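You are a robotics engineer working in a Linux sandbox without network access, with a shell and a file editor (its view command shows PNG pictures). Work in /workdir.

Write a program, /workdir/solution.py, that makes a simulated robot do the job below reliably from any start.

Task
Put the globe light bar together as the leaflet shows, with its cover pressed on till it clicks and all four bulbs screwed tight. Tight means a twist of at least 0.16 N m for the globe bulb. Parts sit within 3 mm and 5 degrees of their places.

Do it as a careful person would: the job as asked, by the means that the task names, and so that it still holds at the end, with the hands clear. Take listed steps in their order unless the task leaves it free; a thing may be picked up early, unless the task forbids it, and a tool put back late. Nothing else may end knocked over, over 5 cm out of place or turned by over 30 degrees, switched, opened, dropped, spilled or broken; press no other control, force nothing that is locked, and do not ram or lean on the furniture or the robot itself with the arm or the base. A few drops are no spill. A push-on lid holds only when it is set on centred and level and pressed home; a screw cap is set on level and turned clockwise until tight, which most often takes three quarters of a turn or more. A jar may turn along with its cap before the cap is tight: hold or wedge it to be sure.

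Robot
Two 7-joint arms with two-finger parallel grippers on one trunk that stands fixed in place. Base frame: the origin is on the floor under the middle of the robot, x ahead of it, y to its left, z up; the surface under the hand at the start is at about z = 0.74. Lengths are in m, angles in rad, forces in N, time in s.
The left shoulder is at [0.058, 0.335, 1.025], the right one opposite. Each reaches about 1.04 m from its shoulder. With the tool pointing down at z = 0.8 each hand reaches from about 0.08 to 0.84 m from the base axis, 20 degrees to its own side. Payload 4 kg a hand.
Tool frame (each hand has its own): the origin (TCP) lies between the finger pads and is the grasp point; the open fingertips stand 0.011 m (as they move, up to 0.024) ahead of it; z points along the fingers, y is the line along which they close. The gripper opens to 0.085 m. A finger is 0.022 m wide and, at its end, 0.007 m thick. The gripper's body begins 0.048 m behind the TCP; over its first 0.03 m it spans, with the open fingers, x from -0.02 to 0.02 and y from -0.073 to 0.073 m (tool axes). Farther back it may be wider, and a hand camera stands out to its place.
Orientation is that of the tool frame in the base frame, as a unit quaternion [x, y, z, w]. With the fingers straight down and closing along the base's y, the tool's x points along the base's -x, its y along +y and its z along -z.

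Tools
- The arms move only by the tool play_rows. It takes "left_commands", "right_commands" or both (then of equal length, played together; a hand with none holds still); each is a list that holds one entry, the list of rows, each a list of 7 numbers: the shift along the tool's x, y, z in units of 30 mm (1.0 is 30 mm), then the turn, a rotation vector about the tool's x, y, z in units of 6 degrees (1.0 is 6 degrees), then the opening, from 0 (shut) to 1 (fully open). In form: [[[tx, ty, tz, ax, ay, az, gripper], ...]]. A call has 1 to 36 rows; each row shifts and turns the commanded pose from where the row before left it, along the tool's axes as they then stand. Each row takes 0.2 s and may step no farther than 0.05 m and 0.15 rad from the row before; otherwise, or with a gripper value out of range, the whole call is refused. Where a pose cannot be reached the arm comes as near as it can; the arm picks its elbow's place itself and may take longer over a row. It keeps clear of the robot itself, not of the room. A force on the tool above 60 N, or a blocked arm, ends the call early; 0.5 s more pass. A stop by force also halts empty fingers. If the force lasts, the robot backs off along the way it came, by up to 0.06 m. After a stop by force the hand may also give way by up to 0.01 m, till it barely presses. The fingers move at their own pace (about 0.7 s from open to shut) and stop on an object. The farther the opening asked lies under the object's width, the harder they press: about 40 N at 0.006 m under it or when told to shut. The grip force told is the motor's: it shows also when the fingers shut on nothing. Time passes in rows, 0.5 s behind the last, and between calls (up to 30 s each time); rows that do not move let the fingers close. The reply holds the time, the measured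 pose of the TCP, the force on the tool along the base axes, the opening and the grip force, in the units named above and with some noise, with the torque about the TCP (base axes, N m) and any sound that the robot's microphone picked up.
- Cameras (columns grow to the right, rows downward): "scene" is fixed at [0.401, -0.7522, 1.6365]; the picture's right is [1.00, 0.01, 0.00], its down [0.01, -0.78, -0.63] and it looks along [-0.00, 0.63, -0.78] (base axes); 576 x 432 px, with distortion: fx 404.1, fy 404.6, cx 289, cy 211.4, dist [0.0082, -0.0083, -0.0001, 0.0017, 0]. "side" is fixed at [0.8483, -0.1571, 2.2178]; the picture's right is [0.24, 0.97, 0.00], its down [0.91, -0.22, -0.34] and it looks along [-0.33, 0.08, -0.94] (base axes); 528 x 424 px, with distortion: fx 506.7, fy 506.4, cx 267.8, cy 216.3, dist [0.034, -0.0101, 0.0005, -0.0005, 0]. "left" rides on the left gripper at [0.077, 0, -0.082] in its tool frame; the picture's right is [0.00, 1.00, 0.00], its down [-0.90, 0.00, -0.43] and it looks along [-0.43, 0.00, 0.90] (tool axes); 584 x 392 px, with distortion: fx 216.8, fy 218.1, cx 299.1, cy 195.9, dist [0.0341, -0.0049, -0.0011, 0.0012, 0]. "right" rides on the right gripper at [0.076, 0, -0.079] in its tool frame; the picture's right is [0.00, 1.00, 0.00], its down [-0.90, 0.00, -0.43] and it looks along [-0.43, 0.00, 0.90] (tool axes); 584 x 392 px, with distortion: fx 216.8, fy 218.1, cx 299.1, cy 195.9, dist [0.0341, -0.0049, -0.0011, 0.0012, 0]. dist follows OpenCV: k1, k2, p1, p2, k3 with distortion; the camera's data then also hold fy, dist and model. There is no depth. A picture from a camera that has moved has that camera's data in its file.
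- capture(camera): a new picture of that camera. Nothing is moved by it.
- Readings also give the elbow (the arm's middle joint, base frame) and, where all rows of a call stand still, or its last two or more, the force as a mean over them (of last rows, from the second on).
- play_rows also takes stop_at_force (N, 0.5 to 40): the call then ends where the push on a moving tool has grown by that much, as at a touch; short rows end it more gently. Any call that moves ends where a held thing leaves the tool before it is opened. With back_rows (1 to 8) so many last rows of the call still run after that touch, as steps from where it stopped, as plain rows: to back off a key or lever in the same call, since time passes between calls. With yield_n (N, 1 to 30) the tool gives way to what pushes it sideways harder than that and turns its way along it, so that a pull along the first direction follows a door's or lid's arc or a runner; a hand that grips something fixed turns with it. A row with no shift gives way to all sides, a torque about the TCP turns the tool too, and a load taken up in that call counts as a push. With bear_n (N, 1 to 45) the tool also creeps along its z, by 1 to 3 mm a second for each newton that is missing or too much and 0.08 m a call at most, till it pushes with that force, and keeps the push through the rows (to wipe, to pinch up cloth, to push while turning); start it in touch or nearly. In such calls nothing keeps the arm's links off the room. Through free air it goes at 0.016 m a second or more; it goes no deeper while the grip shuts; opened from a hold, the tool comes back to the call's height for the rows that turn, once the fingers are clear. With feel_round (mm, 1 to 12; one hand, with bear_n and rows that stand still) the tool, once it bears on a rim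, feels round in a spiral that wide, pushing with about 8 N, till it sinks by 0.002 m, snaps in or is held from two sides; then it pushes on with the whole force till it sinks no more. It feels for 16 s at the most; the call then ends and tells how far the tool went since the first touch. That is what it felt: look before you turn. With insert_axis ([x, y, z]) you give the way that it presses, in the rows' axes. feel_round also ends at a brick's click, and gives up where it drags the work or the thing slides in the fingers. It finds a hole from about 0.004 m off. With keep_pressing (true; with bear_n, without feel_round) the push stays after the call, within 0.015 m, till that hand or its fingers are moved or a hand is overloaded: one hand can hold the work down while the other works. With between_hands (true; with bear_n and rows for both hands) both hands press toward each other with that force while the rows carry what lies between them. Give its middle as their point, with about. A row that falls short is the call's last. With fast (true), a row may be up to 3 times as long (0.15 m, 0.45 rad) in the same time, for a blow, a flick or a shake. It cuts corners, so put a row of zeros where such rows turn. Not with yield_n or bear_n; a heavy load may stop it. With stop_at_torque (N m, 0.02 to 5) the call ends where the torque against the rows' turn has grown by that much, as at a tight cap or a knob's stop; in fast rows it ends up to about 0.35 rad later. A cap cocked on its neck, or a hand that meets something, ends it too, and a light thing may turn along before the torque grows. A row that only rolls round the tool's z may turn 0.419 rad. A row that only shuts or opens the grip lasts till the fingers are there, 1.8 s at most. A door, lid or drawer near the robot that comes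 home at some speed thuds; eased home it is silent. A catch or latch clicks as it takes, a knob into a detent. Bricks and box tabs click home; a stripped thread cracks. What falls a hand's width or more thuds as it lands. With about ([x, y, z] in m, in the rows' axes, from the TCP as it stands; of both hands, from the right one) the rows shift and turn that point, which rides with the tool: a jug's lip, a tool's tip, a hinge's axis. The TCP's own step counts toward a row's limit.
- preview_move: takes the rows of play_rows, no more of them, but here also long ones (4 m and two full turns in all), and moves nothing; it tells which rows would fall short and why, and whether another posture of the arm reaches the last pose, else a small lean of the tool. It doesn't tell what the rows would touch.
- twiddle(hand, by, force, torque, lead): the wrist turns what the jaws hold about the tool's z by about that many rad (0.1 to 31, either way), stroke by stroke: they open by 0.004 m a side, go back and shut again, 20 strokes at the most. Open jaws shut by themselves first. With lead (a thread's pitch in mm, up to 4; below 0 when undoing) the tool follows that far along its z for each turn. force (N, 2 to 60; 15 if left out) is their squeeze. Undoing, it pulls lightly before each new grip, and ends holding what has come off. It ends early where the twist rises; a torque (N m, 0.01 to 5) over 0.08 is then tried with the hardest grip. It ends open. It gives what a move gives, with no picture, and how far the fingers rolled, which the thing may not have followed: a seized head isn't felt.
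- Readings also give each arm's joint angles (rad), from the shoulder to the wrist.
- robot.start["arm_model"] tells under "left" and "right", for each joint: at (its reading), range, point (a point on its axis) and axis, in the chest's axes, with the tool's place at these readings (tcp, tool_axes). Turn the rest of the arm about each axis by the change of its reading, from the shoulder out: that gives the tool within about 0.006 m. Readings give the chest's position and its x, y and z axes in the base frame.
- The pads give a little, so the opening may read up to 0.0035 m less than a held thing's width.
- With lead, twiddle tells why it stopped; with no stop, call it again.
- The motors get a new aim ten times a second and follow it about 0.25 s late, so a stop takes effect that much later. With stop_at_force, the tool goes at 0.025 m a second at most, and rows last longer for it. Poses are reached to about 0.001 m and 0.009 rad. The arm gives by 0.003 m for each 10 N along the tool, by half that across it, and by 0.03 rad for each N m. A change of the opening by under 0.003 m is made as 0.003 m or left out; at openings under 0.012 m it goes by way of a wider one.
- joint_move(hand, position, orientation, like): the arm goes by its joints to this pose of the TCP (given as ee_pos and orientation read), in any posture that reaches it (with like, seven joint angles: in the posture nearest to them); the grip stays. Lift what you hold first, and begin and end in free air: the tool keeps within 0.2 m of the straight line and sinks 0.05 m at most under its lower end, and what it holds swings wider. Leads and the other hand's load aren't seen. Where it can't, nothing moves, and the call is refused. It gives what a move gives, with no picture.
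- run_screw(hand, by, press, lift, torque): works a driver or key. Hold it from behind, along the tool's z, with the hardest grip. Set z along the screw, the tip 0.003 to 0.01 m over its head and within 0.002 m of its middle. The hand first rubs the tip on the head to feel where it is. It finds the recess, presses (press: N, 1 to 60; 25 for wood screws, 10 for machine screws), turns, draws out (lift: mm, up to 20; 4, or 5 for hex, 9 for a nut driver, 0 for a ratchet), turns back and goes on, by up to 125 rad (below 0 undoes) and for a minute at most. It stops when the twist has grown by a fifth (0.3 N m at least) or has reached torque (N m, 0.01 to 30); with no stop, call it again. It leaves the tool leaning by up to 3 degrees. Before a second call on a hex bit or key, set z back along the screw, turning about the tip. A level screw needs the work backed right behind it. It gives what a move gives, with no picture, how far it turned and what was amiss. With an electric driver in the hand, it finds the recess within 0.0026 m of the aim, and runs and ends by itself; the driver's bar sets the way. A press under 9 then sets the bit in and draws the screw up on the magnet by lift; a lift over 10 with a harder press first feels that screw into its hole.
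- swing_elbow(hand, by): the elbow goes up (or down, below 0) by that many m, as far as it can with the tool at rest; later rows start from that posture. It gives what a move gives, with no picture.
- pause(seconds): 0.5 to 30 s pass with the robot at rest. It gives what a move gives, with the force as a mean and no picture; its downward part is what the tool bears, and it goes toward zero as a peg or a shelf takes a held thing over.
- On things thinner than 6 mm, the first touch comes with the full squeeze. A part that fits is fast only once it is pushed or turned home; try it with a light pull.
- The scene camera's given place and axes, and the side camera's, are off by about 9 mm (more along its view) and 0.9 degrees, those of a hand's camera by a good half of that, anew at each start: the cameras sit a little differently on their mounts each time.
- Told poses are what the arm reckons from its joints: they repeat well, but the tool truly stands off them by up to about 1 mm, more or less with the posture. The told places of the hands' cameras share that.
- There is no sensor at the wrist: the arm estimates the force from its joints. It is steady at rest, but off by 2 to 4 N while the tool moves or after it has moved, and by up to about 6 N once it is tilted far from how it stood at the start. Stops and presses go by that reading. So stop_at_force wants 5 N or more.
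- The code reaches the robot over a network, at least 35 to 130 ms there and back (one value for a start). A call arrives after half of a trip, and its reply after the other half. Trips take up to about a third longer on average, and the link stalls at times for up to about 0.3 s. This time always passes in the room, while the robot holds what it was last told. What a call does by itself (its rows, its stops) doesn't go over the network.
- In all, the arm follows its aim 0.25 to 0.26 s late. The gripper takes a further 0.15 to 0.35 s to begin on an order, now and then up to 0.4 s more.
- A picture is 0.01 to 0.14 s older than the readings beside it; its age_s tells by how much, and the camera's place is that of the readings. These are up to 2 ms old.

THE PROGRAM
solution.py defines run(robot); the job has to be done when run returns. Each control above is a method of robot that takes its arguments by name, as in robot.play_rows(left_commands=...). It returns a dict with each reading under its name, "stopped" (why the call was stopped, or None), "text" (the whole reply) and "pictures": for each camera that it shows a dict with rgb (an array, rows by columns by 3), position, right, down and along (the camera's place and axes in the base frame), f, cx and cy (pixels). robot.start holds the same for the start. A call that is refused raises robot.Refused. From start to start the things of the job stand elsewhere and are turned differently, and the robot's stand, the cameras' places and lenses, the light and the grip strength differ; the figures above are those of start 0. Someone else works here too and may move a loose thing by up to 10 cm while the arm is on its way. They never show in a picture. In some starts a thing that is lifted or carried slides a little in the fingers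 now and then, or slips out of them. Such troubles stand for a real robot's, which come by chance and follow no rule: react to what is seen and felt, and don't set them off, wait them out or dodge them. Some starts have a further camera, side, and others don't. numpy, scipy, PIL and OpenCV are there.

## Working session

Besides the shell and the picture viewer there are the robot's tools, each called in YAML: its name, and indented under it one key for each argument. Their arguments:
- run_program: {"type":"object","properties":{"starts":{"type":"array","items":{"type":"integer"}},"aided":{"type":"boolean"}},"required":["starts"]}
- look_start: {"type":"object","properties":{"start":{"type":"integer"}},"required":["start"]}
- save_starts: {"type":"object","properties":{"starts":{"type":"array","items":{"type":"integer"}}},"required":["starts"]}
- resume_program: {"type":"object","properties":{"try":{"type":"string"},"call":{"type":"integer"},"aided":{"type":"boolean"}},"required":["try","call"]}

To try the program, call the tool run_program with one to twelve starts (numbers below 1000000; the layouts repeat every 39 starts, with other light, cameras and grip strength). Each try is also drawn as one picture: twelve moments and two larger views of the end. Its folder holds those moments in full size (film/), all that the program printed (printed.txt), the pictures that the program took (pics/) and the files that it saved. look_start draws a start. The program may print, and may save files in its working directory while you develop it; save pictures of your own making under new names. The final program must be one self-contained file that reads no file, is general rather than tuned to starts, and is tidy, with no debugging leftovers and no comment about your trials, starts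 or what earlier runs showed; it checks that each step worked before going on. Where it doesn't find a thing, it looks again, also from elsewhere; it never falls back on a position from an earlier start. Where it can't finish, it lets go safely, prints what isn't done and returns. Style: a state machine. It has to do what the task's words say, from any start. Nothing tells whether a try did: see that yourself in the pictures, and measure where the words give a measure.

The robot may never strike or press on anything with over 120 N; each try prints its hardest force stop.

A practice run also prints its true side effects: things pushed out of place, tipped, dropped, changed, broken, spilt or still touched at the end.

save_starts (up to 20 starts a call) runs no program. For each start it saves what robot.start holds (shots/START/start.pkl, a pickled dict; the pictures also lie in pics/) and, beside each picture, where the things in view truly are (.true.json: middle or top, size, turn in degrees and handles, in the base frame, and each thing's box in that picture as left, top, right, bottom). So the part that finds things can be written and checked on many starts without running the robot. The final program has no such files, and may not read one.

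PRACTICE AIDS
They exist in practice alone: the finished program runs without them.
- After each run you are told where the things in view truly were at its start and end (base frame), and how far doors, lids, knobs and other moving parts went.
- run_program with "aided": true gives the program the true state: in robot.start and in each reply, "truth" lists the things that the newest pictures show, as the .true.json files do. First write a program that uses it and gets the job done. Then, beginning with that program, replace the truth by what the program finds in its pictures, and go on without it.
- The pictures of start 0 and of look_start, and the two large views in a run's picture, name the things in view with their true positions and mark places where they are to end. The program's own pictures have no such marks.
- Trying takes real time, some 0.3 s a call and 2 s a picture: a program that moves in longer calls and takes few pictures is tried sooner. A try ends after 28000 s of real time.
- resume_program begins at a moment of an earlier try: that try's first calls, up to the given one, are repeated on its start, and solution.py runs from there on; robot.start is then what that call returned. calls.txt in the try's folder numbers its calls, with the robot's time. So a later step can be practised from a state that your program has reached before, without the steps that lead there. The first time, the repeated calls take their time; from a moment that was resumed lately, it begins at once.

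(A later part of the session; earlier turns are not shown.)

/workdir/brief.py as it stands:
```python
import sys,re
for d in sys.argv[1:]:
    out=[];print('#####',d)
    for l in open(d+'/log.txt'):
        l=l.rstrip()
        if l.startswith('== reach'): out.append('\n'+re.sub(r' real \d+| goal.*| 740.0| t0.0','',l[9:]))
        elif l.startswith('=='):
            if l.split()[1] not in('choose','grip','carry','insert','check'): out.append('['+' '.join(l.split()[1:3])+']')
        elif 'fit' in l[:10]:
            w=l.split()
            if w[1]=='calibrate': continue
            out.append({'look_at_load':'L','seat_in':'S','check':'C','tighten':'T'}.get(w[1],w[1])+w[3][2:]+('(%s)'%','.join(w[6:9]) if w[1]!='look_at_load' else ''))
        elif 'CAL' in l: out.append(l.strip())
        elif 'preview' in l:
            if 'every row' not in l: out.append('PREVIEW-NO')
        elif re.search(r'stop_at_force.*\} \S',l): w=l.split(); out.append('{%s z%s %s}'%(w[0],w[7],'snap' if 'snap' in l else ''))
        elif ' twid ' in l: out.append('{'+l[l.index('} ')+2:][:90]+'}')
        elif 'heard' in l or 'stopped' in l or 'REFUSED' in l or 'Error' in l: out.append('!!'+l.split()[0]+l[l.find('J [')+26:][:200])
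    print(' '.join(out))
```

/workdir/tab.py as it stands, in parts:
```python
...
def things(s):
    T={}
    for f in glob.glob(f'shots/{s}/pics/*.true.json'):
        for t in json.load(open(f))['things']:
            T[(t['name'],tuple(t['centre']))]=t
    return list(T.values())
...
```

```bash
cd /workdir && python3 brief.py runs/015_start5 runs/015_start3; cat runs/015_start5/printed.txt
```

```text
##### runs/015_start5
[locate #0] locate.49(5.4,7.7,0.0) [survey #0] CAL ('0.6 1.2 5.3', '3.9 3.1 0.1', '687.1 1.7 740.0 y-89.8 t0.0') CAL ('-4.8 1.8 3.0', '-10.8 -5.0 -4.7', '688.5 0.5 740.0 y-89.7 t0.0') survey.66(-13.4,-7.6,0.0) find_cover.74(-0.3,-1.5,0.0) 
#33 left bulb 632.9 72.9 765.0 y-77.5 t102.4 slot None cost 1.3 
#37 left bulb 633.1 73.0 765.0 y82.8 t88.3 slot None cost 1.2 [look_round #39] 
#45 left bulb 776.7 86.1 765.0 y15.5 t69.0 slot None cost 2.2 L.55 L.55 [put_down #55] L.61 L.61 
#62 left bulb 633.1 73.6 765.0 y-27.6 t70.5 slot None cost 1.2 
#66 left bulb 632.7 73.1 765.0 y49.8 t69.0 slot None cost 1.3 
#70 left holder 521.7 404.9 y74.4 slot 0 cost 1.5 L.55 L.61 L.57 L.58 S.85(0.2,0.2,0.0) C.58(0.1,0.4,-0.8) 
#90 left holder 549.6 292.8 y38.7 slot 1 cost 2.2 L.61 L.72 L.40 L.44 S.84(0.4,-0.3,0.1) C.64(0.2,-0.4,0.2) 
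#117 left holder 502.7 36.4 y1.8 slot 2 cost 2.5 L.63 L.69 L.57 L.60 S.89(0.1,-0.9,0.0) C.62(-0.3,-0.7,0.0) 
#136 left bulb 632.8 74.1 765.0 y-66.4 t93.9 slot None cost 1.0 [look_round #138] 
#144 left bulb 632.8 73.3 765.0 y-90.6 t106.5 slot None cost 1.2 [look_round #146] 
#152 left bulb 633.4 73.5 765.0 y-29.4 t72.5 slot None cost 1.2 
#156 left holder 764.3 -151.2 y7.7 slot 3 cost 7.7 L.68 L.70 L.55 L.67 S.64(0.1,-0.9,0.0) C.71(0.2,-1.0,0.2) 
#177 left cover 567.5 0.7 y90.0 slot 0 cost 2.2 sees.90(-0.0,-0.5,0.0) sees.85(-0.2,0.2,0.0) L.74 L.82 L.79 L.79 S.65(0.4,-0.4,0.0) [recover #204] [look_round #205] !!#208d: thud !!#210ard: thud find_cover.42(-3.3,-3.0,0.0) [search #211] find_cover.34(-1.2,3.9,0.0) find_cover.29(1.9,4.1,0.0) find_cover.48(5.6,-1.4,0.0) find_cover.53(0.2,4.5,0.0) 
#220 left cover 509.6 52.9 y107.3 slot 0 cost 2.4 sees.55(-2.3,-0.2,0.0) sees.53(1.4,-0.0,0.0) L.53 L.58 L.61 L.60 S.74(0.6,-0.6,-0.0) L.51 L.62 S.75(-0.3,-0.8,0.0) L.54 L.70 S.82(0.3,-0.3,-0.1) C.71(-0.4,0.8,-0.1) [press #277] 
#285 left sleeve 619.3 250.9 y0.0 slot 0 cost 1.2 L.67 L.69 L.59 L.61 S.90(-0.3,0.6,0.0) C.67(0.3,-0.3,0.7) 
#306 left sleeve 483.8 -107.6 y0.0 slot 1 cost 1.7 L.58 L.51 L.56 L.58 S.84(-0.3,0.0,-0.0) C.67(-0.0,0.6,-0.2) 
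#327 left sleeve 793.1 -76.9 y0.0 slot 2 cost 4.2 L.62 L.64 L.42 L.26 S.00(0.0,0.0,0.0) C.61(0.5,-0.4,1.0) [search #346] [search #379] [search #404] [search #427] [search #450] [search #476] [search #499] [search #522] [search #546] [finish #546]
##### runs/015_start3
[locate #0] locate.66(8.1,6.9,0.0) [survey #0] CAL ('-2.1 -2.1 2.5', '-4.4 -0.2 0.8', '521.2 -452.1 740.0 y-134.9 t0.0') survey.61(-12.6,-6.0,0.0) find_cover.83(-2.6,-1.3,0.0) 
#17 right holder 316.2 -512.6 y32.2 slot 3 cost 1.5 L.57 L.72 L.69 L.69 S.69(0.1,-0.0,0.1) C.65(-0.1,0.3,-0.2) 
#37 right holder 477.8 -244.8 y-0.9 slot 2 cost 1.5 L.47 L.52 L.47 L.60 S.75(-0.0,0.1,-0.0) C.55(0.3,-0.1,-1.1) 
#58 right holder 519.1 -204.1 y48.9 slot 1 cost 1.5 L.48 L.49 L.54 L.57 S.82(0.2,0.2,-0.1) L.54 L.57 S.83(0.0,0.2,0.0) C.50(0.4,0.0,-0.8) 
#96 right holder 495.8 -760.4 y42.2 slot 0 cost 2.2 L.53 L.56 L.39 L.46 S.88(0.2,0.7,-0.0) L.47 L.50 S.87(0.4,0.3,-0.0) L.47 L.49 S.83(0.4,0.6,-0.1) L.46 L.49 S.88(0.3,0.1,0.0) [take_back #164] [put_down #166] L.57 L.61 
#173 right holder 177.3 -685.1 y-3.6 slot 0 cost 1.5 L.59 L.72 L.55 L.55 S.80(0.3,0.4,0.1) C.50(0.3,0.6,-1.3) 
#192 right cover 505.8 -340.4 y44.6 slot 0 cost 1.5 sees.90(-0.1,-0.2,0.0) sees.85(-0.1,-0.1,0.0) L.83 L.83 L.83 L.83 S.59(0.6,0.2,0.1) C.69(-0.5,0.4,2.2) [press #212] !!#217bear_n': 32} heard: snap 
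#219 right sleeve 243.9 -593.5 y0.0 slot 3 cost 1.2 L.67 L.75 L.70 L.71 S.88(-0.6,-0.1,-0.0) C.62(-0.5,0.6,-0.9) 
#240 right sleeve 218.1 -785.2 y0.0 slot 2 cost 1.2 L.60 L.71 L.68 L.70 S.86(-0.3,-0.1,-0.0) C.61(-0.3,0.0,-0.6) 
#261 right sleeve 877.3 -312.5 y0.0 slot 1 cost 3.6 L.37 L.33 L.35 L.40 S.72(-0.0,-0.3,0.0) C.54(0.7,-0.8,0.8) 
#282 right sleeve 920.0 -360.0 y0.0 slot 0 cost 4.3 L.44 L.45 L.28 L.30 S.00(0.0,0.0,0.0) C.62(0.8,0.7,0.5) 
#302 right bulb 223.9 -491.1 765.0 y-14.7 t69.0 slot 3 cost 5.9 L.70 L.71 L.52 L.56 S.87(0.0,0.4,0.0) C.83(0.7,0.2,0.5) [tighten #320] T.85(0.1,0.3,0.2) {fingers rolled: 14.486 | strokes: 6} {fingers rolled: 4.276 | strokes: 4 | stopped: the twist at the wrist rose to the torque as} T.62(0.2,0.1,-3.9) 
#329 right bulb 643.6 -522.1 765.0 y-14.0 t69.0 slot 2 cost 8.0 L.63 L.65 L.27 L.29 S.77(0.5,-1.1,-0.0) C.66(0.6,-0.4,0.4) [tighten #348] T.89(0.7,-0.0,0.2) {fingers rolled: 17.977 | strokes: 6} {fingers rolled: 0.733 | strokes: 2 | stopped: the twist at the wrist rose to the torque as} T.82(0.1,0.0,-3.1) 
#356 right bulb 427.1 -631.6 765.0 y-8.3 t69.0 slot None cost 4.2 
#360 right bulb 427.0 -631.3 765.0 y-8.6 t69.0 slot 1 cost 8.9 
#364 right bulb 427.2 -631.5 765.0 y-8.4 t69.0 slot None cost 4.3 
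#368 right bulb 426.8 -631.3 765.0 y-8.4 t69.0 slot None cost 1.8 
#372 right bulb 427.1 -630.8 765.0 y-8.4 t69.0 slot None cost 4.4 
#376 right bulb 426.7 -631.3 765.0 y-9.6 t69.0 slot None cost 2.2 
#380 right bulb 713.0 -113.0 765.0 y-10.0 t69.0 slot None cost 1.8 L.57 L.67 [put_down #390] L.37 L.53 
#397 right bulb 607.4 -177.0 765.0 y-9.0 t69.0 slot 1 cost 3.5 L.74 L.74 L.39 L.45 S.81(0.2,-1.1,-0.0) C.85(-0.4,0.1,0.5) [tighten #417] T.90(-0.1,0.3,0.2) {fingers rolled: 17.279 | strokes: 6} {fingers rolled: 1.658 | strokes: 3 | stopped: the twist at the wrist rose to the torque as} T.63(0.2,0.2,-3.6) 
#427 right bulb 427.0 -631.2 765.0 y-8.2 t69.0 slot None cost 4.4 
#431 right bulb 426.8 -631.5 765.0 y-8.5 t69.0 slot 0 cost 8.9 
#435 right bulb 427.3 -631.7 765.0 y-8.3 t69.0 slot None cost 4.3 
#439 right bulb 426.9 -631.4 765.0 y-9.7 t69.0 slot 0 cost 9.3 
#443 right bulb 427.3 -631.4 765.0 y-8.6 t69.0 slot None cost 4.4 
#447 right bulb 426.8 -631.3 765.0 y-9.5 t69.0 slot 0 cost 9.4 
#451 right bulb 427.3 -631.6 765.0 y-8.5 t69.0 slot None cost 4.4 
#455 right bulb 426.9 -631.1 765.0 y-8.5 t69.0 slot None cost 1.8 
#459 right bulb 427.2 -631.0 765.0 y-8.5 t69.0 slot None cost 4.3 
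#463 right bulb 426.8 -631.3 765.0 y-9.3 t69.0 slot 0 cost 9.4 
#467 right bulb 427.4 -631.6 765.0 y-8.3 t69.0 slot None cost 4.4 
#471 right bulb 426.4 -631.2 765.0 y-9.5 t69.0 slot None cost 2.4 
#475 right bulb 427.0 -631.3 765.0 y42.2 t90.1 slot None cost 1.8 
#479 right bulb 427.2 -630.9 765.0 y-5.7 t69.0 slot None cost 4.3 
#483 right bulb 426.5 -631.2 765.0 y-6.4 t69.0 slot None cost 2.4 [search #486] [search #498] [search #520] [search #542] [search #564] [search #587] [search #609] [search #631] [search #655] [finish #655]
insert: the arm fell short
Not done: 1 sleeve(s) not mounted; 4 bulb(s) not mounted
calls 547 real 886
```

View /workdir/runs/015_start5/film.png

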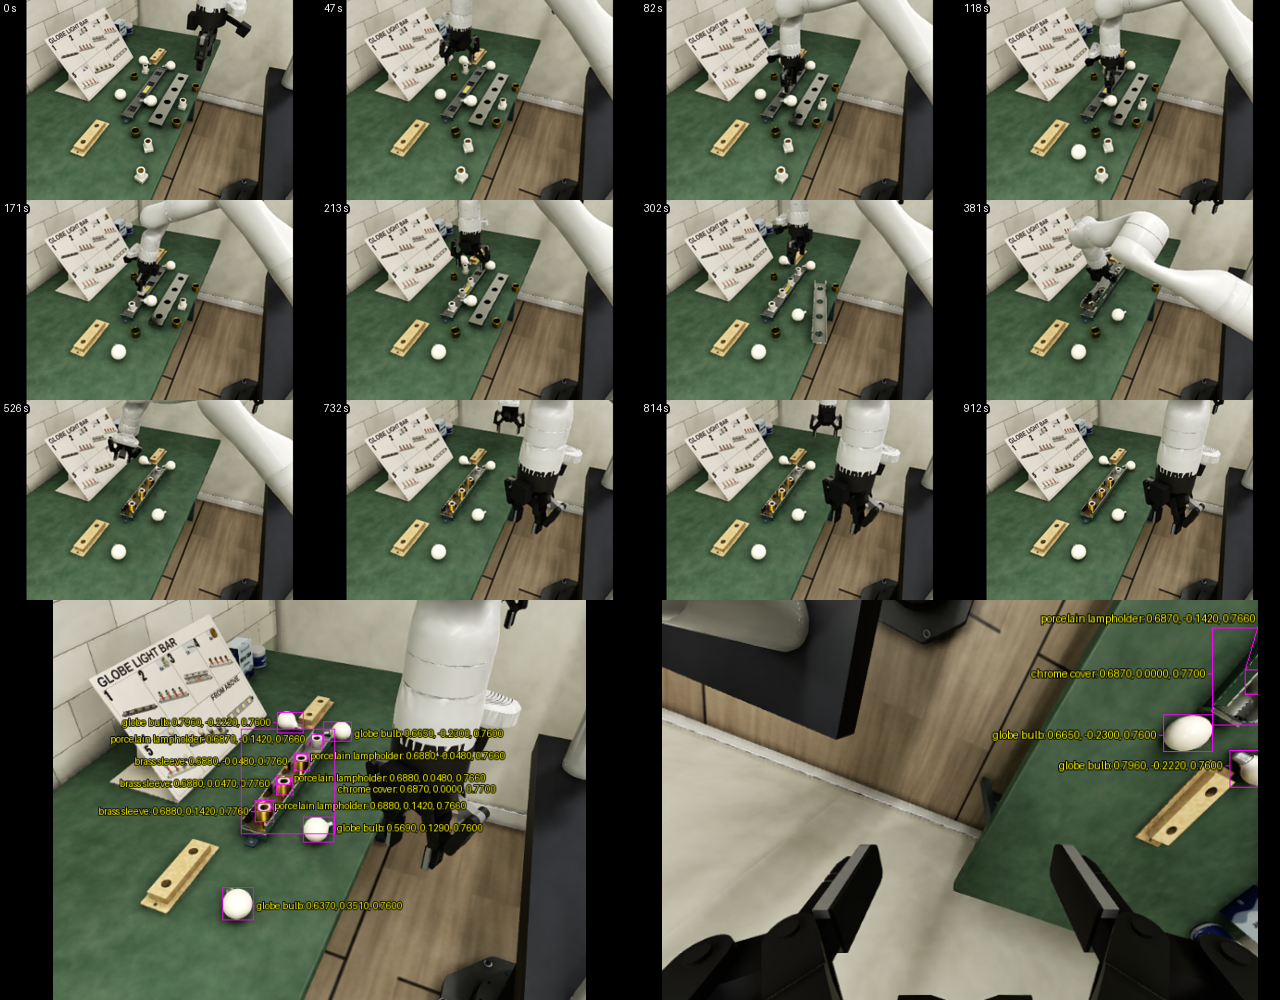

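```bash
cd /workdir && awk '/== reach #177/,/== reach #220/' runs/015_start5/log.txt | cut -c1-330
```

```text
== reach #177 real 273 left cover 567.5 0.7 740.0 y90.0 t0.0 slot 0 cost 2.2 goal 688.5 0.5 742.0 y90.3 t0.0
   #178 l play10 t258 1.6s 567.2 3.5 851.7 f-90 t17 F [0.7, 0.8, 1.3] gap 68.4 J [0.175, 0.862, 0.976]  
   #179 capture left
      fit sees cover q0.90 n170 d -0.0 -0.5 0.0 r [0.  0.  0.3]
   #180 l play3 t259 0.9s 567.9 3.5 809.8 f-90 t17 F [-0.1, 0.6, 1.3] gap 68.4 J [0.19, 0.773, 0.974]  
   #181 capture left
      fit sees cover q0.85 n130 d -0.2 0.2 0.0 r [0. 0. 0.]
== grip #181 real 277
   #182 l play2 t260 0.7s 568.4 3.8 805.0 f-90 t17 F [-0.6, 1.6, 0.8] gap 68.4 J [0.197, 0.747, 0.983]  
   #183 l play9 t263 1.5s 568.5 3.4 770.3 f-90 t17 F [-0.2, 0.1, 2.8] gap 68.4 J [0.213, 0.681, 0.986] {'stop_at_force': 8.0} 
   #184 l play1 t264 1.3s 568.3 3.5 770.1 f-90 t17 F [0.3, -0.4, 2.9] gap 56.0 J [0.211, 0.677, 0.979]  
== carry #184 real 280
   #185 l play5 t265 2.0s 567.9 3.6 830.5 f-90 t17 F [0.6, 0.8, -1.6] gap 56.0 J [0.185, 0.796, 0.97]  
   #186 capture left
      fit look_at_load cover q0.74 n78 d 0.0 0.2 -0.2 r [-0.   0.   0.1]
      fit look_at_load cover q0.82 n78 d 0.5 0.2 -0.8 r [-0.1  0.5  0.3]
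   #187 l play7 t268 2.9s 689.1 3.1 850.4 f-90 t17 F [-2.1, 1.2, 0.3] gap 56.0 J [0.195, 1.194, 1.094]  
== insert #187 real 286
   #188 l play3 t269 1.7s 623.2 2.7 851.9 f-90 t17 F [-0.1, 0.1, 0.3] gap 56.0 J [0.187, 0.991, 1.025]  
   #189 capture left
      fit look_at_load cover q0.79 n78 d 0.0 -0.0 -0.0 r [ 0. -0.  0.]
      fit look_at_load cover q0.79 n78 d -0.0 -0.0 -0.1 r [ 0.  -0.2  0. ]
      fit seat_in bar q0.65 n84 d 0.4 -0.4 0.0 r [ 0. -0. -0.]
   #190 l play3 t270 1.7s 687.9 3.1 818.4 f-90 t17 F [-0.4, 0.8, -0.8] gap 56.0 J [0.199, 1.115, 1.093]  
   #191 l play4 t272 1.8s 688.7 2.9 803.5 f-90 t17 F [-1.1, 0.5, 3.7] gap 56.0 J [0.202, 1.094, 1.105]  
   #192 l play4 t273 2.4s 688.1 3.2 802.0 f-90 t17 F [0.7, 0.5, 0.8] gap 56.0 J [0.195, 1.089, 1.103]  
   #193 l play4 t275 1.7s 687.7 3.3 801.5 f-90 t17 F [-0.6, 0.8, 0.0] gap 56.0 J [0.199, 1.08, 1.108]  
   #194 l play13 t277 3.1s 688.4 2.4 794.2 f-90 t17 F [-2.5, -0.7, 3.2] gap 56.0 J [0.201, 1.072, 1.11] {'stop_at_force': 12.0} 
   #195 l play3 t278 1.6s 687.6 3.7 810.1 f-90 t17 F [-1.2, -0.3, 0.2] gap 56.0 J [0.197, 1.093, 1.107]  
   #196 l play4 t280 2.9s 688.2 3.7 802.7 f-90 t17 F [0.1, 1.2, 0.4] gap 56.0 J [0.197, 1.084, 1.107]  
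   #197 l play13 t282 3.6s 688.2 3.6 794.0 f-90 t17 F [-2.4, -1.3, 3.6] gap 56.0 J [0.199, 1.073, 1.103] {'stop_at_force': 12.0} 
   #198 l play3 t284 1.9s 688.5 4.1 810.6 f-90 t17 F [-2.0, 0.1, -2.4] gap 56.0 J [0.192, 1.098, 1.103]  
   #199 l play4 t285 2.0s 688.1 2.4 802.0 f-90 t17 F [0.8, 0.4, -1.1] gap 56.0 J [0.197, 1.1, 1.108]  
   #200 l play4 t286 1.5s 688.3 1.9 802.4 f-90 t17 F [-0.6, 0.6, -0.2] gap 56.0 J [0.194, 1.089, 1.112]  
   #201 l play4 t288 1.2s 688.1 3.2 802.1 f-90 t17 F [0.3, 0.3, 0.0] gap 56.0 J [0.192, 1.082, 1.103]  
   #202 l play13 t290 2.3s 689.0 1.8 793.7 f-90 t17 F [-1.1, 0.1, 3.1] gap 56.0 J [0.192, 1.072, 1.112] {'stop_at_force': 12.0} 
   #203 l play3 t291 1.5s 686.8 2.2 810.4 f-90 t17 F [-1.6, 0.2, -0.4] gap 56.0 J [0.194, 1.1, 1.098]  
   #204 l play3 t293 2.2s 658.9 -5.2 852.5 f-87 t19 F [36.5, -11.2, -12.5] gap 59.6 J [0.171, 0.934, 0.997]  
== recover #204 real 320
   #205 l play2 t294 1.3s 631.9 4.9 891.8 f-88 t17 F [4.9, 0.4, 2.4] gap 61.6 J [0.169, 1.028, 0.988]  
== look_round #205 real 321
   #206 l play3 t295 1.4s 626.6 0.9 928.5 f-90 t17 F [-0.4, 0.7, -0.5] gap 57.2 J [0.154, 1.169, 1.012]  
   #207 l play2 t297 1.9s 631.7 5.3 930.7 f-88 t17 F [-1.1, 0.2, -0.1] gap 57.2 J [0.154, 1.121, 0.984]  
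   #208 l play4 t298 1.6s 633.0 1.9 940.9 f-88 t0 F [-0.9, -0.3, 0.5] gap 85.3 J [0.3, 1.55, 0.902]  heard: thud
   #209 capture left
   #210 l play14 t302 3.3s 632.7 1.5 939.6 f-2 t0 F [-0.6, 0.1, 1.7] gap 85.3 J [0.08, 1.52, -0.518]  heard: thud
   #211 capture left
      fit find_cover cover q0.42 n319 d -3.3 -3.0 0.0 r [ 0.   0.  -0.8]
== choose #211 real 332
   loose: b 652 -230; s 792 -77; b 628 360; b 809 -223; s 484 -108; s 493 145; s 619 251; b 572 143
== search #211 real 332
   #212 l play17 t307 3.7s 632.9 1.3 939.3 f109 t0 F [-1.1, -0.1, 0.8] gap 85.3 J [-0.195, 1.543, -2.349]  
   #213 capture left
      fit find_cover cover q0.34 n223 d -1.2 3.9 0.0 r [0.  0.  0.7]
   #214 l play3 t309 1.3s 589.6 -0.2 939.6 f108 t0 F [-0.1, 0.6, 0.3] gap 85.3 J [-0.185, 1.395, -2.349]  
   #215 capture left
      fit find_cover cover q0.29 n414 d 1.9 4.1 0.0 r [0.  0.  0.5]
   #216 l play8 t312 2.0s 778.0 32.6 924.0 f109 t23 F [-0.4, -0.9, 1.7] gap 85.3 J [-0.215, 1.005, -2.199]  
   #217 capture left
      fit find_cover cover q0.48 n414 d 5.6 -1.4 0.0 r [ 0.   0.  -0.9]
   #218 l play11 t316 2.4s 587.4 238.8 941.3 f109 t0 F [-0.1, -0.1, -0.2] gap 85.3 J [-0.145, 1.194, -1.96]  
   #219 capture left
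      fit find_cover cover q0.53 n517 d 0.2 4.5 0.0 r [0.  0.  0.7]
== choose #219 real 347
   loose: b 652 -230; s 792 -77; b 628 360; b 809 -223; s 484 -108; s 619 251; b 573 141; c 510 53
   #220 preview 0.4s every row is in reach
== reach #220 real 347 left cover 509.6 52.9 740.0 y107.3 t0.0 slot 0 cost 2.4 goal 688.5 0.5 742.0 y90.3 t0.0
```

```bash
cd /workdir && ls runs/015_start5/pics | tr '\n' ' '; cat mont.py; cat tab.py
```

```text
000_left.json 000_left.png 000_right.json 000_right.png 000_scene.json 000_scene.png 000_side.json 000_side.png 004_right.json 004_right.png 006_right.json 006_right.png 009_right.json 009_right.png 011_right.json 011_right.png 014_right.json 014_right.png 016_right.json 016_right.png 020_right.json 020_right.png 024_left.json 024_left.png 026_left.json 026_left.png 029_left.json 029_left.png 031_left.json 031_left.png 034_left.json 034_left.png 036_left.json 036_left.png 040_left.json 040_left.png 045_left.json 045_left.png 049_left.json 049_left.png 053_left.json 053_left.png 056_left.json 056_left.png 059_left.json 059_left.png 062_left.json 062_left.png 068_left.json 068_left.png 070_left.json 070_left.png 076_left.json 076_left.png 080_left.json 080_left.png 084_left.json 084_left.png 089_left.json 089_left.png 091_left.json 091_left.png 097_left.json 097_left.png 100_left.json 100_left.png 108_left.json 108_left.png 111_left.json 111_left.png 114_left.json 114_left.png 119_left.json 119_left.png 123_left.json 123_left.png 139_left.json 139_left.png 142_left.json 142_left.png 144_left.json 144_left.png 150_left.json 150_left.png 153_left.json 153_left.png 160_left.json 160_left.png 163_left.json 163_left.png 166_left.json 166_left.png 169_left.json 169_left.png 172_left.json 172_left.png 175_left.json 175_left.png 177_left.json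 177_left.png 181_left.json 181_left.png 185_left.json 185_left.png 187_left.json 187_left.png 193_left.json 193_left.png 196_left.json 196_left.png 205_left.json 205_left.png 208_left.json 208_left.png 210_left.json 210_left.png 215_left.json 215_left.png 219_left.json 219_left.png 240_left.json 240_left.png 243_left.json 243_left.png 245_left.json 245_left.png 247_left.json 247_left.png 249_left.json 249_left.png 251_left.json 251_left.png 255_left.json 255_left.png 257_left.json 257_left.png 262_left.json 262_left.png 265_left.json 265_left.png 285_left.json 285_left.png 304_left.json 304_left.png 314_left.json 314_left.png 325_left.json 325_left.png 327_left.json 327_left.png 332_left.json 332_left.png 335_left.json 335_left.png 344_left.json 344_left.png 347_left.json 347_left.png 349_left.json 349_left.png 354_left.json 354_left.png 357_left.json 357_left.png 366_left.json 366_left.png 369_left.json 369_left.png 371_left.json 371_left.png 376_left.json 376_left.png 379_left.json 379_left.png 387_left.json 387_left.png 390_right.json 390_right.png 394_left.json 394_left.png 397_left.json 397_left.png 401_right.json 401_right.png 403_right.json 403_right.png 408_left.json 408_left.png 410_left.json 410_left.png 414_right.json 414_right.png 416_right.json 416_right.png 421_left.json 421_left.png 423_left.json 423_left.png 426_left.json 426_left.png 428_left.json 428_left.png 430_left.json 430_left.png 432_left.json 432_left.png 434_left.json 434_left.png 436_left.json 436_left.png 438_left.json 438_left.png 443_right.json 443_right.png 445_right.json 445_right.png 447_right.json 447_right.png 449_right.json 449_right.png 451_right.json 451_right.png 453_right.json 453_right.png 455_right.json 455_right.png 457_right.json 457_right.png 459_right.json 459_right.png 463_left.json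 463_left.png 465_left.json 465_left.png 467_left.json 467_left.png 469_left.json 469_left.png 471_left.json 471_left.png 473_left.json 473_left.png 475_left.json 475_left.png 477_left.json 477_left.png 479_left.json 479_left.png 481_left.json 481_left.png 483_left.json 483_left.png 486_left.json 486_left.png 488_left.json 488_left.png 491_right.json 491_right.png 493_right.json 493_right.png 495_right.json 495_right.png 497_right.json 497_right.png 499_right.json 499_right.png 501_right.json 501_right.png 505_right.json 505_right.png 508_right.json 508_right.png 511_right.json 511_right.png 514_left.json 514_left.png 516_left.json 516_left.png 519_left.json 519_left.png 521_left.json 521_left.png 523_left.json 523_left.png 525_left.json 525_left.png 527_left.json 527_left.png 529_left.json 529_left.png 531_left.json 531_left.png 533_left.json 533_left.png 535_left.json 535_left.png 537_left.json 537_left.png 539_left.json 539_left.png 542_right.json 542_right.png 545_right.json 545_right.png 547_right.json 547_right.png 549_right.json 549_right.png 551_right.json 551_right.png 553_right.json 553_right.png 555_right.json 555_right.png 557_right.json 557_right.png 559_right.json 559_right.png 562_left.json 562_left.png 564_left.json 564_left.png 566_left.json 566_left.png 568_left.json 568_left.png 571_left.json 571_left.png 573_left.json 573_left.png 575_left.json 575_left.png 577_left.json 577_left.png 579_left.json 579_left.png 581_left.json 581_left.png 583_left.json 583_left.png 586_left.json 586_left.png 588_left.json 588_left.png 591_right.json 591_right.png 593_right.json 593_right.png 596_right.json 596_right.png 598_right.json 598_right.png import sys, cv2, numpy as np
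def mont(files, cols, out, scale=1.0, labels=None):
    ims=[]
    for i,f in enumerate(files):
        im=cv2.imread(f) if isinstance(f,str) else f
        if im is None: im=np.zeros((100,100,3),np.uint8)
        if scale!=1: im=cv2.resize(im,None,fx=scale,fy=scale,interpolation=cv2.INTER_CUBIC if scale>1 else cv2.INTER_AREA)
        im=im.copy()
        t=labels[i] if labels else (f[-28:] if isinstance(f,str) else str(i))
        cv2.putText(im,t,(3,14),cv2.FONT_HERSHEY_SIMPLEX,0.45,(0,0,255),1)
        ims.append(im)
    h=max(i.shape[0] for i in ims); w=max(i.shape[1] for i in ims)
    rows=(len(ims)+cols-1)//cols
    M=np.zeros((rows*h,cols*w,3),np.uint8)
    for k,im in enumerate(ims):
        r,c=divmod(k,cols); M[r*h:r*h+im.shape[0],c*w:c*w+im.shape[1]]=im
    cv2.imwrite(out,M)
if __name__=='__main__':
    mont(sys.argv[4:],int(sys.argv[2]),sys.argv[1],float(sys.argv[3]))
import json,glob,pickle,numpy as np
def things(s):
    T={}
    for f in glob.glob(f'shots/{s}/pics/*.true.json'):
        for t in json.load(open(f))['things']:
            T[(t['name'],tuple(t['centre']))]=t
    return list(T.values())
if __name__=='__main__':
  for s in range(39):
    st=pickle.load(open(f'shots/{s}/start.pkl','rb'))
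    print('==',s,st['left_ee_pos'],st['left_orientation'],st['right_ee_pos'],st['right_orientation'],st['chest position'],list(st['pictures']), st['pictures']['left']['f'])
    T=things(s)
    for n in sorted(set(t['name'] for t in T)):
        L=[t for t in T if t['name']==n]
        print('  ',n[:9],set(tuple(t['size']) for t in L),' '.join(f"({t['centre'][0]:.3f},{t['centre'][1]:.3f},{t['centre'][2]:.3f} {t['yaw']:.0f}/{t['tilt']})" for t in L))
```

```bash
cd /workdir && python3 brief.py runs/015_start2 runs/015_start7 | cut -c1-260; grep -n -B12 -A14 "== recover" runs/015_start2/log.txt | cut -c1-250
```

```text
##### runs/015_start2
[locate #0] locate.48(-3.4,-2.6,0.0) [survey #0] CAL ('2.7 4.5 5.0', '-3.8 -0.0 -1.4', '537.0 -99.2 740.0 y-90.4 t0.0') CAL ('3.1 -3.8 0.3', '-7.3 1.3 0.7', '538.4 -100.2 740.0 y-89.9 t0.0') survey.65(4.3,10.5,0.0) find_cover.62(-0.2,1.0,0.0) 
#33 left holder 397.9 120.1 y27.3 slot 0 cost 1.6 L.61 L.70 L.65 L.66 S.77(-0.0,0.1,0.0) C.66(-0.3,-0.2,-0.5) 
#54 left holder 471.4 199.7 y48.4 slot 1 cost 1.6 L.63 L.68 L.66 L.67 S.79(0.1,-0.1,-0.0) C.68(-0.9,-0.3,-0.4) 
#76 right holder 475.9 -147.3 y44.1 slot 3 cost 1.5 L.59 L.65 L.67 L.68 S.73(-1.2,-1.8,0.1) C.59(-0.8,-1.9,-1.4) 
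#96 right holder 609.9 17.3 y66.7 slot 2 cost 1.5 L.59 L.67 L.67 L.70 S.63(-0.8,-1.2,0.0) C.51(-0.1,-1.1,-1.6) 
#115 right cover 372.8 -129.8 y84.4 slot 0 cost 1.4 sees.66(-0.1,1.1,0.0) sees.65(0.2,-0.2,0.0) L.72 L.76 L.70 L.76 S.55(0.1,-1.1,-0.1) C.48(-1.2,-1.7,2.4) [press #145] !!#149bear_n': 20} heard: snap 
#151 right sleeve 458.4 -561.7 y0.0 slot 3 cost 1.2 L.46 L.50 L.44 L.63 S.72(-1.4,-1.6,-0.0) C.48(-1.3,-1.3,-0.8) 
#172 left sleeve 372.5 237.4 y0.0 slot 0 cost 1.2 L.59 L.71 !!#182eard: thud [recover #182] [look_round #183] 
#189 left sleeve 419.9 159.8 y0.0 slot 0 cost 1.2 L.66 L.69 L.66 L.68 S.74(0.4,0.4,-0.0) C.56(0.5,0.5,-0.9) 
#210 left sleeve 487.2 280.2 y0.0 slot 1 cost 1.2 L.64 L.68 L.67 L.68 S.77(0.2,-0.3,-0.0) C.58(0.1,0.3,-0.5) 
#232 right sleeve 731.5 -504.6 y0.0 slot 2 cost 1.7 L.62 L.74 L.58 L.58 S.66(-1.5,-1.6,-0.0) C.43(-1.4,-0.4,-2.0) 
#251 right bulb 509.8 -324.0 765.0 y-57.7 t89.7 slot 3 cost 6.6 
#255 right bulb 511.4 -322.4 765.0 y-76.4 t107.7 slot 3 cost 11.2 
#259 right bulb 395.4 -450.9 765.0 y-29.6 t69.0 slot 3 cost 3.9 L.47 L.51 L.28 L.35 S.58(-2.1,-1.0,-0.1) C.34(-0.5,-0.2,-1.0) [tighten #279] T.52(-1.1,-1.2,-0.0) {fingers rolled: 17.279 | strokes: 6} {fingers rolled: 1.676 | strokes: 3 | stopped: the twist at 
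#289 right bulb 511.0 -322.5 765.0 y-80.1 t108.9 slot 2 cost 8.1 L.42 L.54 !!REFUSED8 steps farther than a row can; nothing moved [recover #298] [take_back #298] [put_down #300] L.52 L.49 
#308 left bulb 628.5 100.5 765.0 y-17.0 t69.0 slot 0 cost 4.8 L.65 L.67 L.21 L.30 S.64(0.2,-0.1,-0.0) C.60(-0.2,-0.1,1.2) [tighten #328] T.82(-0.2,0.7,0.3) {fingers rolled: 13.614 | strokes: 5} {fingers rolled: 5.166 | strokes: 4 | stopped: the twist at the wr
#337 left bulb 680.4 368.5 765.0 y-2.4 t69.0 slot 1 cost 3.6 L.59 L.65 L.22 L.38 S.68(0.1,-0.4,-0.0) C.56(-0.7,-0.4,0.7) [tighten #355] T.77(-0.9,0.1,0.3) {fingers rolled: 13.788 | strokes: 5} {fingers rolled: 4.73 | strokes: 4 | stopped: the twist at the wris
#365 right bulb 437.4 -377.4 765.0 y-25.3 t69.0 slot 2 cost 4.0 L.50 L.52 L.36 L.39 S.64(-2.4,-1.3,-0.1) C.48(-1.0,-0.5,-0.0) [tighten #388] T.65(-0.5,-1.0,0.0) {fingers rolled: 17.628 | strokes: 6} {fingers rolled: 1.257 | strokes: 3 | stopped: the twist at t
##### runs/015_start7
[locate #0] locate.52(-9.8,-1.3,0.0) [survey #0] CAL ('1.3 -1.0 1.3', '-0.7 4.3 -0.5', '636.4 0.6 740.0 y-90.0 t0.0') CAL ('2.2 -4.4 2.5', '4.1 -0.6 -0.8', '638.2 0.3 740.0 y-89.9 t0.0') survey.57(10.2,0.6,0.0) find_cover.67(1.3,0.0,0.0) 
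#33 left bulb 692.4 87.4 765.0 y55.6 t89.1 slot None cost 1.7 
#37 left bulb 692.5 87.4 765.0 y77.1 t105.3 slot None cost 1.4 L.60 L.66 [put_down #47] L.58 L.60 
#55 right sleeve 594.5 -107.7 y0.0 slot None cost 1.5 L.47 L.66 [put_down #65] L.71 L.72 
#72 right holder 712.4 -162.1 y7.4 slot 3 cost 1.9 L.51 L.63 L.29 L.43 S.70(-0.1,-1.8,0.3) C.48(-0.7,-1.0,1.2) 
#94 left holder 531.0 368.3 y25.6 slot 0 cost 1.5 L.51 L.66 L.67 L.69 S.78(-0.0,-0.0,-0.1) C.58(0.2,0.0,-0.0) 
#114 left holder 798.9 385.4 y-1.0 slot 1 cost 2.8 L.57 L.61 L.38 L.42 S.86(0.3,-0.1,0.2) C.63(-0.1,-0.2,-0.2) 
#136 right holder 820.5 -410.6 y66.4 slot 2 cost 3.7 L.63 L.71 L.48 L.59 S.76(-0.6,-2.5,0.0) C.62(-0.4,-0.9,-2.9) 
#165 right cover 488.9 -19.0 y76.2 slot 0 cost 1.5 sees.73(-0.4,1.0,0.0) sees.70(0.4,0.1,0.0) L.73 L.76 L.74 L.77 S.57(0.6,-1.5,-0.1) C.57(-0.8,-1.1,2.4) [press #184] [recover #185] [press #186] !!#191{'bear_n': 20} heard: snap 
#193 left sleeve 519.4 213.1 y0.0 slot 0 cost 1.2 L.64 L.72 L.53 L.60 S.83(-0.1,0.4,-0.0) C.58(-0.9,-0.2,-1.0) 
#213 left sleeve 772.2 166.6 y0.0 slot 1 cost 1.8 L.53 L.64 L.57 L.49 S.74(-0.4,-0.1,0.0) C.58(-0.0,0.7,-0.1) 
#233 right sleeve 522.9 -276.0 y0.0 slot 3 cost 1.2 L.61 L.70 L.51 L.53 S.72(-0.5,-1.9,-0.0) C.41(-0.6,-0.9,-1.8) 
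#252 right sleeve 864.3 -333.1 y0.0 slot 2 cost 3.1 L.45 L.54 L.42 L.36 S.00(0.0,0.0,0.0) C.45(0.3,-0.7,0.5) 
#276 right bulb 526.6 -416.8 765.0 y26.6 t69.0 slot 3 cost 4.3 L.66 L.69 L.35 L.36 S.54(-0.8,-2.8,-0.1) C.54(-0.3,-0.7,-0.5) [tighten #296] T.71(-0.2,-0.5,0.1) {fingers rolled: 17.977 | strokes: 6} {fingers rolled: 0.716 | strokes: 2 | stopped: the twist at th
#305 left bulb 604.9 329.2 765.0 y17.9 t69.0 slot 0 cost 4.1 L.66 L.68 L.31 L.35 S.78(-1.2,-0.4,-0.0) C.73(-0.0,-0.4,0.8) [tighten #326] T.82(0.7,-0.4,0.3) {fingers rolled: 17.628 | strokes: 6} {fingers rolled: 1.239 | strokes: 3 | stopped: the twist at the wr
#334 left bulb 580.1 507.7 765.0 y-29.4 t69.0 slot 1 cost 3.6 L.60 L.63 L.47 L.48 S.85(-0.6,0.4,-0.0) C.82(-0.8,-0.4,0.7) [tighten #352] T.78(-0.3,-0.8,0.2) {fingers rolled: 17.104 | strokes: 6} {fingers rolled: 1.658 | strokes: 3 | stopped: the twist at the w
#363 right bulb 710.9 -92.8 765.0 y-28.0 t69.0 slot None cost 2.6 
#367 right bulb 711.1 -93.4 765.0 y-54.0 t69.0 slot None cost 2.4 L.46 L.55 [put_down #377] L.47 L.49 
#384 right bulb 499.7 -95.7 765.0 y27.5 t69.0 slot 2 cost 3.4 L.66 L.66 L.35 L.40 S.87(0.4,-0.7,0.0) C.77(0.5,-1.3,1.5) [tighten #404] T.62(-0.5,-1.6,0.3) {fingers rolled: 14.137 | strokes: 6} {fingers rolled: 4.73 | strokes: 4 | stopped: the twist at the wris
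278-   #175 l play2 t254 0.8s 372.9 237.3 812.3 f-135 t0 F [1.7, 2.2, -0.3] gap 48.4 J [0.443, 0.511, 1.621]  
279-   #176 capture left
280-== grip #176 real 306
281-   #177 l play2 t255 0.7s 372.1 237.1 805.5 f-135 t0 F [2.8, 2.1, 0.2] gap 48.4 J [0.461, 0.487, 1.606]  
282-   #178 l play9 t257 1.6s 372.3 237.7 772.0 f-135 t0 F [3.0, 2.6, 1.4] gap 48.4 J [0.539, 0.372, 1.536] {'stop_at_force': 8.0} 
283-   #179 l play1 t259 1.8s 372.3 237.6 773.2 f-135 t0 F [2.4, 2.5, 3.7] gap 34.7 J [0.538, 0.377, 1.536]  
284-== carry #179 real 310
285-   #180 l play4 t260 1.8s 371.6 237.6 832.8 f-135 t0 F [0.3, 1.7, -2.3] gap 34.7 J [0.403, 0.581, 1.655]  
286-   #181 capture left
287-      fit look_at_load sleeve q0.59 n60 d 0.0 -0.0 0.1 r [ 0. -0. -0.]
288-      fit look_at_load sleeve q0.71 n61 d -1.6 -0.1 1.3 r [ 0. -2. -0.]
289-   #182 l play11 t262 2.6s 474.2 117.0 876.1 f-144 t1 F [2.2, 0.7, 0.0] gap 26.8 J [0.398, 0.965, 1.698]  heard: thud
290:== recover #182 real 315
291-   #183 l play2 t263 0.5s 474.3 117.0 890.2 f-144 t1 F [1.7, 1.0, -0.5] gap 26.8 J [0.384, 0.997, 1.709]  
292-== look_round #183 real 316
293-   #184 l play3 t264 0.6s 474.3 117.0 930.1 f-144 t1 F [2.1, 1.1, -1.3] gap 26.8 J [0.347, 1.101, 1.74]  
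294-   #185 l play2 t266 0.8s 475.2 117.6 939.9 f-144 t0 F [2.4, 0.4, -1.1] gap 84.8 J [0.351, 1.124, 1.735]  
295-   #186 capture left
296-   #187 l play14 t270 2.0s 475.3 117.2 940.3 f-58 t0 F [3.1, 1.0, -0.5] gap 84.8 J [0.131, 1.079, 0.428]  
297-   #188 capture left
298-== choose #188 real 321
299-   loose: b 510 -324; b 628 101; b 395 -451; s 731 -505; s 487 280; s 420 160; b 680 369
300-   #189 preview 0.3s every row is in reach
301-== reach #189 real 321 left sleeve 419.9 159.8 740.0 y0.0 t0.0 slot 0 cost 1.2 goal 538.0 42.3 763.0 y0.1 t0.0
302-   #190 l play7 t272 0.8s 419.7 159.5 851.3 f-60 t0 F [2.8, 1.5, -0.1] gap 48.1 J [0.171, 0.719, 0.445]  
303-   #191 capture left
304-   #192 l play2 t274 0.8s 419.4 161.1 812.1 f-60 t0 F [3.4, 1.6, 0.1] gap 48.1 J [0.202, 0.611, 0.41]  
--
467-   #292 r play2 t496 0.7s 506.0 -327.3 808.4 f41 t58 F [0.3, 1.4, 0.9] gap 62.8 J [0.412, -0.286, 1.178]  
468-   #293 capture right
469-== grip #293 real 530
470-   #294 r play2 t497 0.7s 507.0 -327.6 803.2 f41 t58 F [-0.5, 1.4, 2.1] gap 62.8 J [0.421, -0.264, 1.178]  
471-   #295 r play9 t500 1.5s 507.2 -327.2 769.2 f41 t58 F [-0.2, 1.0, 2.5] gap 62.8 J [0.443, -0.3, 1.241] {'stop_at_force': 8.0} 
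472-   #296 r play1 t501 1.5s 506.9 -327.2 769.3 f41 t58 F [-0.6, 0.9, 2.4] gap 49.7 J [0.443, -0.3, 1.241]  
473-== carry #296 real 533
474-   #297 r play4 t503 1.2s 506.9 -326.9 829.2 f41 t58 F [-1.2, 1.7, 0.5] gap 49.7 J [0.38, -0.227, 1.15]  
475-   #298 capture right
476-      fit look_at_load bulb q0.42 n58 d -0.3 -0.9 0.0 r [ 0.  -0.  -2.9]
477-      fit look_at_load bulb q0.54 n58 d -1.2 -0.6 1.2 r [ 0.1  0.3 -4.4]
478-   REFUSED play_rows row 8 steps farther than a row can; nothing moved
479:== recover #298 real 535
480-== take_back #298 real 535
481-   #299 r play3 t504 1.0s 506.8 -327.6 869.1 f41 t58 F [-0.2, 2.3, 0.1] gap 49.7 J [0.34, -0.154, 1.087]  
482-   #300 r play9 t506 1.9s 437.1 -381.8 853.7 f41 t17 F [0.3, 0.9, 1.5] gap 49.7 J [0.211, 0.454, 0.787]  
483-== put_down #300 real 538
484-   #301 capture right
485-      fit look_at_load bulb q0.52 n57 d -0.3 0.1 -0.0 r [-0.  -0.   0.2]
486-      fit look_at_load bulb q0.49 n58 d -0.7 -0.1 0.6 r [-0.  -0.3  1.6]
487-   #302 r play5 t508 1.6s 437.7 -381.6 785.7 f41 t17 F [-1.3, 0.9, -0.1] gap 49.7 J [0.314, 0.229, 0.744]  
488-   #303 r play9 t511 2.3s 438.0 -380.6 773.2 f41 t17 F [-1.0, 0.2, 1.4] gap 49.7 J [0.328, 0.187, 0.74] {'stop_at_force': 6.0} 
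489-   #304 r play1 t512 0.9s 438.0 -380.6 773.1 f41 t17 F [-0.7, 0.1, 0.5] gap 57.6 J [0.328, 0.187, 0.74]  
490-   #305 r play5 t513 1.0s 437.2 -381.1 853.2 f41 t17 F [-0.2, 1.0, 0.5] gap 57.6 J [0.218, 0.454, 0.789]  
491-   #306 capture right
492-== choose #306 real 545
493-   loose: b 437 -377; b 628 101; b 680 369
```

```bash
cd /workdir && awk '/== reach #96/,/== take_back/' runs/015_start3/log.txt | cut -c1-150 | grep -v "play4\|play3 " | sed 's/J \[.*\]//' | head -50; ls runs/015_start3/ov_1[01]*; sed -n 105,112p runs/015_start3/calls.txt | cut -c1-250
```

```text
== reach #96 real 198 right holder 495.8 -760.4 740.0 y42.2 t0.0 slot 0 cost 2.2 goal 621.9 -351.2 744.0 y45.1 t0.0
   #97 r play12 t141 1.3s 494.2 -762.1 865.0 f-108 t11 F [-0.5, 2.0, 0.4] gap 39.4   
   #98 capture right
   #100 capture right
== grip #100 real 202
   #101 r play2 t144 0.5s 496.5 -762.9 818.9 f-106 t11 F [-1.6, 1.0, 2.1] gap 39.4   
   #102 r play9 t146 1.1s 496.3 -762.3 784.3 f-106 t11 F [-1.0, 1.0, 2.5] gap 39.4  {'stop_at_force': 8.0} 
   #103 r play1 t148 1.1s 496.5 -762.2 785.4 f-106 t11 F [-1.2, 1.4, 3.9] gap 26.9   
== carry #103 real 205
   #105 capture right
      fit look_at_load holder q0.53 n77 d 0.6 0.0 0.2 r [-0.  -0.1  0.1]
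      fit look_at_load holder q0.56 n77 d 0.1 0.0 0.9 r [ 0.1 -0.2  0.5]
   #106 r play20 t154 4.5s 622.2 -351.2 870.0 f-105 t12 F [-1.2, 1.8, 0.4] gap 26.9   
== insert #106 real 211
   #107 r play2 t155 1.1s 620.3 -352.9 868.3 f-105 t11 F [-0.4, 1.3, 0.8] gap 26.9   
   #108 capture right
      fit look_at_load holder q0.39 n77 d -0.0 -0.4 0.1 r [ 0.  -0.1 -0.1]
      fit look_at_load holder q0.46 n77 d -1.8 -0.2 2.3 r [ 0.1 -1.7  0.4]
      fit seat_in bar q0.88 n96 d 0.2 0.7 -0.0 r [ 0.  0. -0.]
   #111 r play9 t160 2.0s 621.7 -352.8 804.0 f-104 t10 F [-1.3, 2.6, 2.4] gap 26.9  {'stop_at_force': 8.0} 
   #114 r play9 t164 1.3s 622.0 -352.4 804.1 f-105 t10 F [-2.3, 0.0, 1.6] gap 26.9  {'stop_at_force': 8.0} 
   #117 r play9 t168 1.6s 621.4 -352.9 804.2 f-105 t10 F [-0.6, 1.2, 1.9] gap 26.9  {'stop_at_force': 8.0} 
   #120 capture right
      fit look_at_load holder q0.47 n77 d 0.3 0.4 0.1 r [0.  0.  0.2]
      fit look_at_load holder q0.50 n77 d 0.1 0.5 0.7 r [0.  0.4 0.8]
      fit seat_in bar q0.87 n99 d 0.4 0.3 -0.0 r [ 0.  0. -0.]
   #125 r play9 t178 2.4s 621.9 -352.2 803.8 f-104 t9 F [-1.5, 0.7, 2.9] gap 26.9  {'stop_at_force': 8.0} 
   #129 r play9 t184 2.2s 621.7 -352.5 804.2 f-105 t10 F [-2.3, 1.9, 2.0] gap 26.9  {'stop_at_force': 8.0} 
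   #132 r play9 t188 2.0s 622.6 -353.7 805.5 f-104 t10 F [-0.9, 1.1, 1.7] gap 26.9  {'stop_at_force': 8.0} 
   #135 capture right
      fit look_at_load holder q0.47 n77 d -0.1 -0.1 0.0 r [0.  0.  0.1]
      fit look_at_load holder q0.49 n77 d -0.5 0.0 0.8 r [0.  0.3 0.7]
      fit seat_in bar q0.83 n98 d 0.4 0.6 -0.1 r [ 0.  0. -0.]
   #138 r play9 t195 2.6s 622.1 -352.0 803.8 f-104 t9 F [-2.4, 0.5, 1.4] gap 26.9  {'stop_at_force': 8.0} 
   #141 r play9 t199 1.4s 621.7 -355.2 805.5 f-104 t10 F [-1.9, 1.6, 1.6] gap 26.9  {'stop_at_force': 8.0} 
   #145 r play9 t205 2.4s 622.0 -352.2 803.9 f-104 t9 F [-1.5, 0.6, 0.7] gap 26.9  {'stop_at_force': 8.0} 
   #148 capture right
      fit look_at_load holder q0.46 n77 d -0.3 0.2 -0.1 r [-0.  -0.1  0.2]
      fit look_at_load holder q0.49 n77 d -0.3 0.3 -0.6 r [-0.  -0.8  0.8]
      fit seat_in bar q0.88 n98 d 0.3 0.1 0.0 r [ 0.  0. -0.]
   #153 r play9 t215 2.3s 623.3 -354.5 804.0 f-104 t10 F [-1.9, 1.1, 0.9] gap 26.9  {'stop_at_force': 8.0} 
   #158 r play9 t222 2.5s 623.1 -352.5 804.0 f-104 t9 F [-0.6, 1.8, 2.4] gap 26.9  {'stop_at_force': 8.0} 
   #163 r play9 t229 2.3s 620.7 -354.3 804.0 f-104 t9 F [-1.1, 0.8, 2.2] gap 26.9  {'stop_at_force': 8.0} 
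== take_back #164 real 304
runs/015_start3/ov_105_holder_look_at_load_1.jpg
runs/015_start3/ov_105_holder_look_at_load_3.jpg
runs/015_start3/ov_108_bar_seat_in_1.jpg
runs/015_start3/ov_108_holder_look_at_load_1.jpg
runs/015_start3/ov_108_holder_look_at_load_3.jpg
105 149.7 s capture
106 154.4 s play_rows
107 155.4 s play_rows
108 155.4 s capture
109 156.7 s play_rows
110 158.1 s play_rows
111 159.8 s play_rows
112 161.0 s play_rows
```

```bash
cd /workdir && d=runs/015_start3; python3 mont.py v/m.png 3 1.5 $d/ov_105_holder_look_at_load_1.jpg $d/ov_108_holder_look_at_load_1.jpg $d/ov_108_holder_look_at_load_3.jpg $d/ov_148_holder_look_at_load_1.jpg $d/ov_148_holder_look_at_load_3.jpg $d/ov_167_holder_look_at_load_3.jpg; ls $d/pics | grep png | tr '\n' ' ' | cut -c1-900; python3 -c "
from tab import *
for t in things(3):
    if 'holder' in t['name'] or 'bar' in t['name'] or 'chann' in t['name']: print(t['name'],t['centre'],t['yaw'])"
```

```text
000_left.png 000_right.png 000_scene.png 000_side.png 004_right.png 006_right.png 009_right.png 011_right.png 014_right.png 018_right.png 020_right.png 024_right.png 026_right.png 033_right.png 036_right.png 045_right.png 049_right.png 051_right.png 057_right.png 061_right.png 071_right.png 075_right.png 077_right.png 083_right.png 087_right.png 104_right.png 117_right.png 120_right.png 122_right.png 128_right.png 132_right.png 145_right.png 162_right.png 177_right.png 198_right.png 204_right.png 207_right.png 209_right.png 215_right.png 218_right.png 225_right.png 228_right.png 230_right.png 235_right.png 239_right.png 248_right.png 257_right.png 259_right.png 265_right.png 268_right.png 277_right.png 280_right.png 282_right.png 287_right.png 291_right.png 299_right.png 302_right.png 304_right.png 310_right.png 313_right.png 322_right.png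 325_right.png 327_right.png 332_right.png 335_ri
porcelain lampholder [0.479, -0.243, 0.762] 82.0
porcelain lampholder [0.52, -0.202, 0.762] -131.0
porcelain lampholder [0.497, -0.759, 0.762] -47.0
porcelain lampholder [0.317, -0.511, 0.762] 123.0
light bar leaflet [0.734, -0.626, 0.873] -141.0
```

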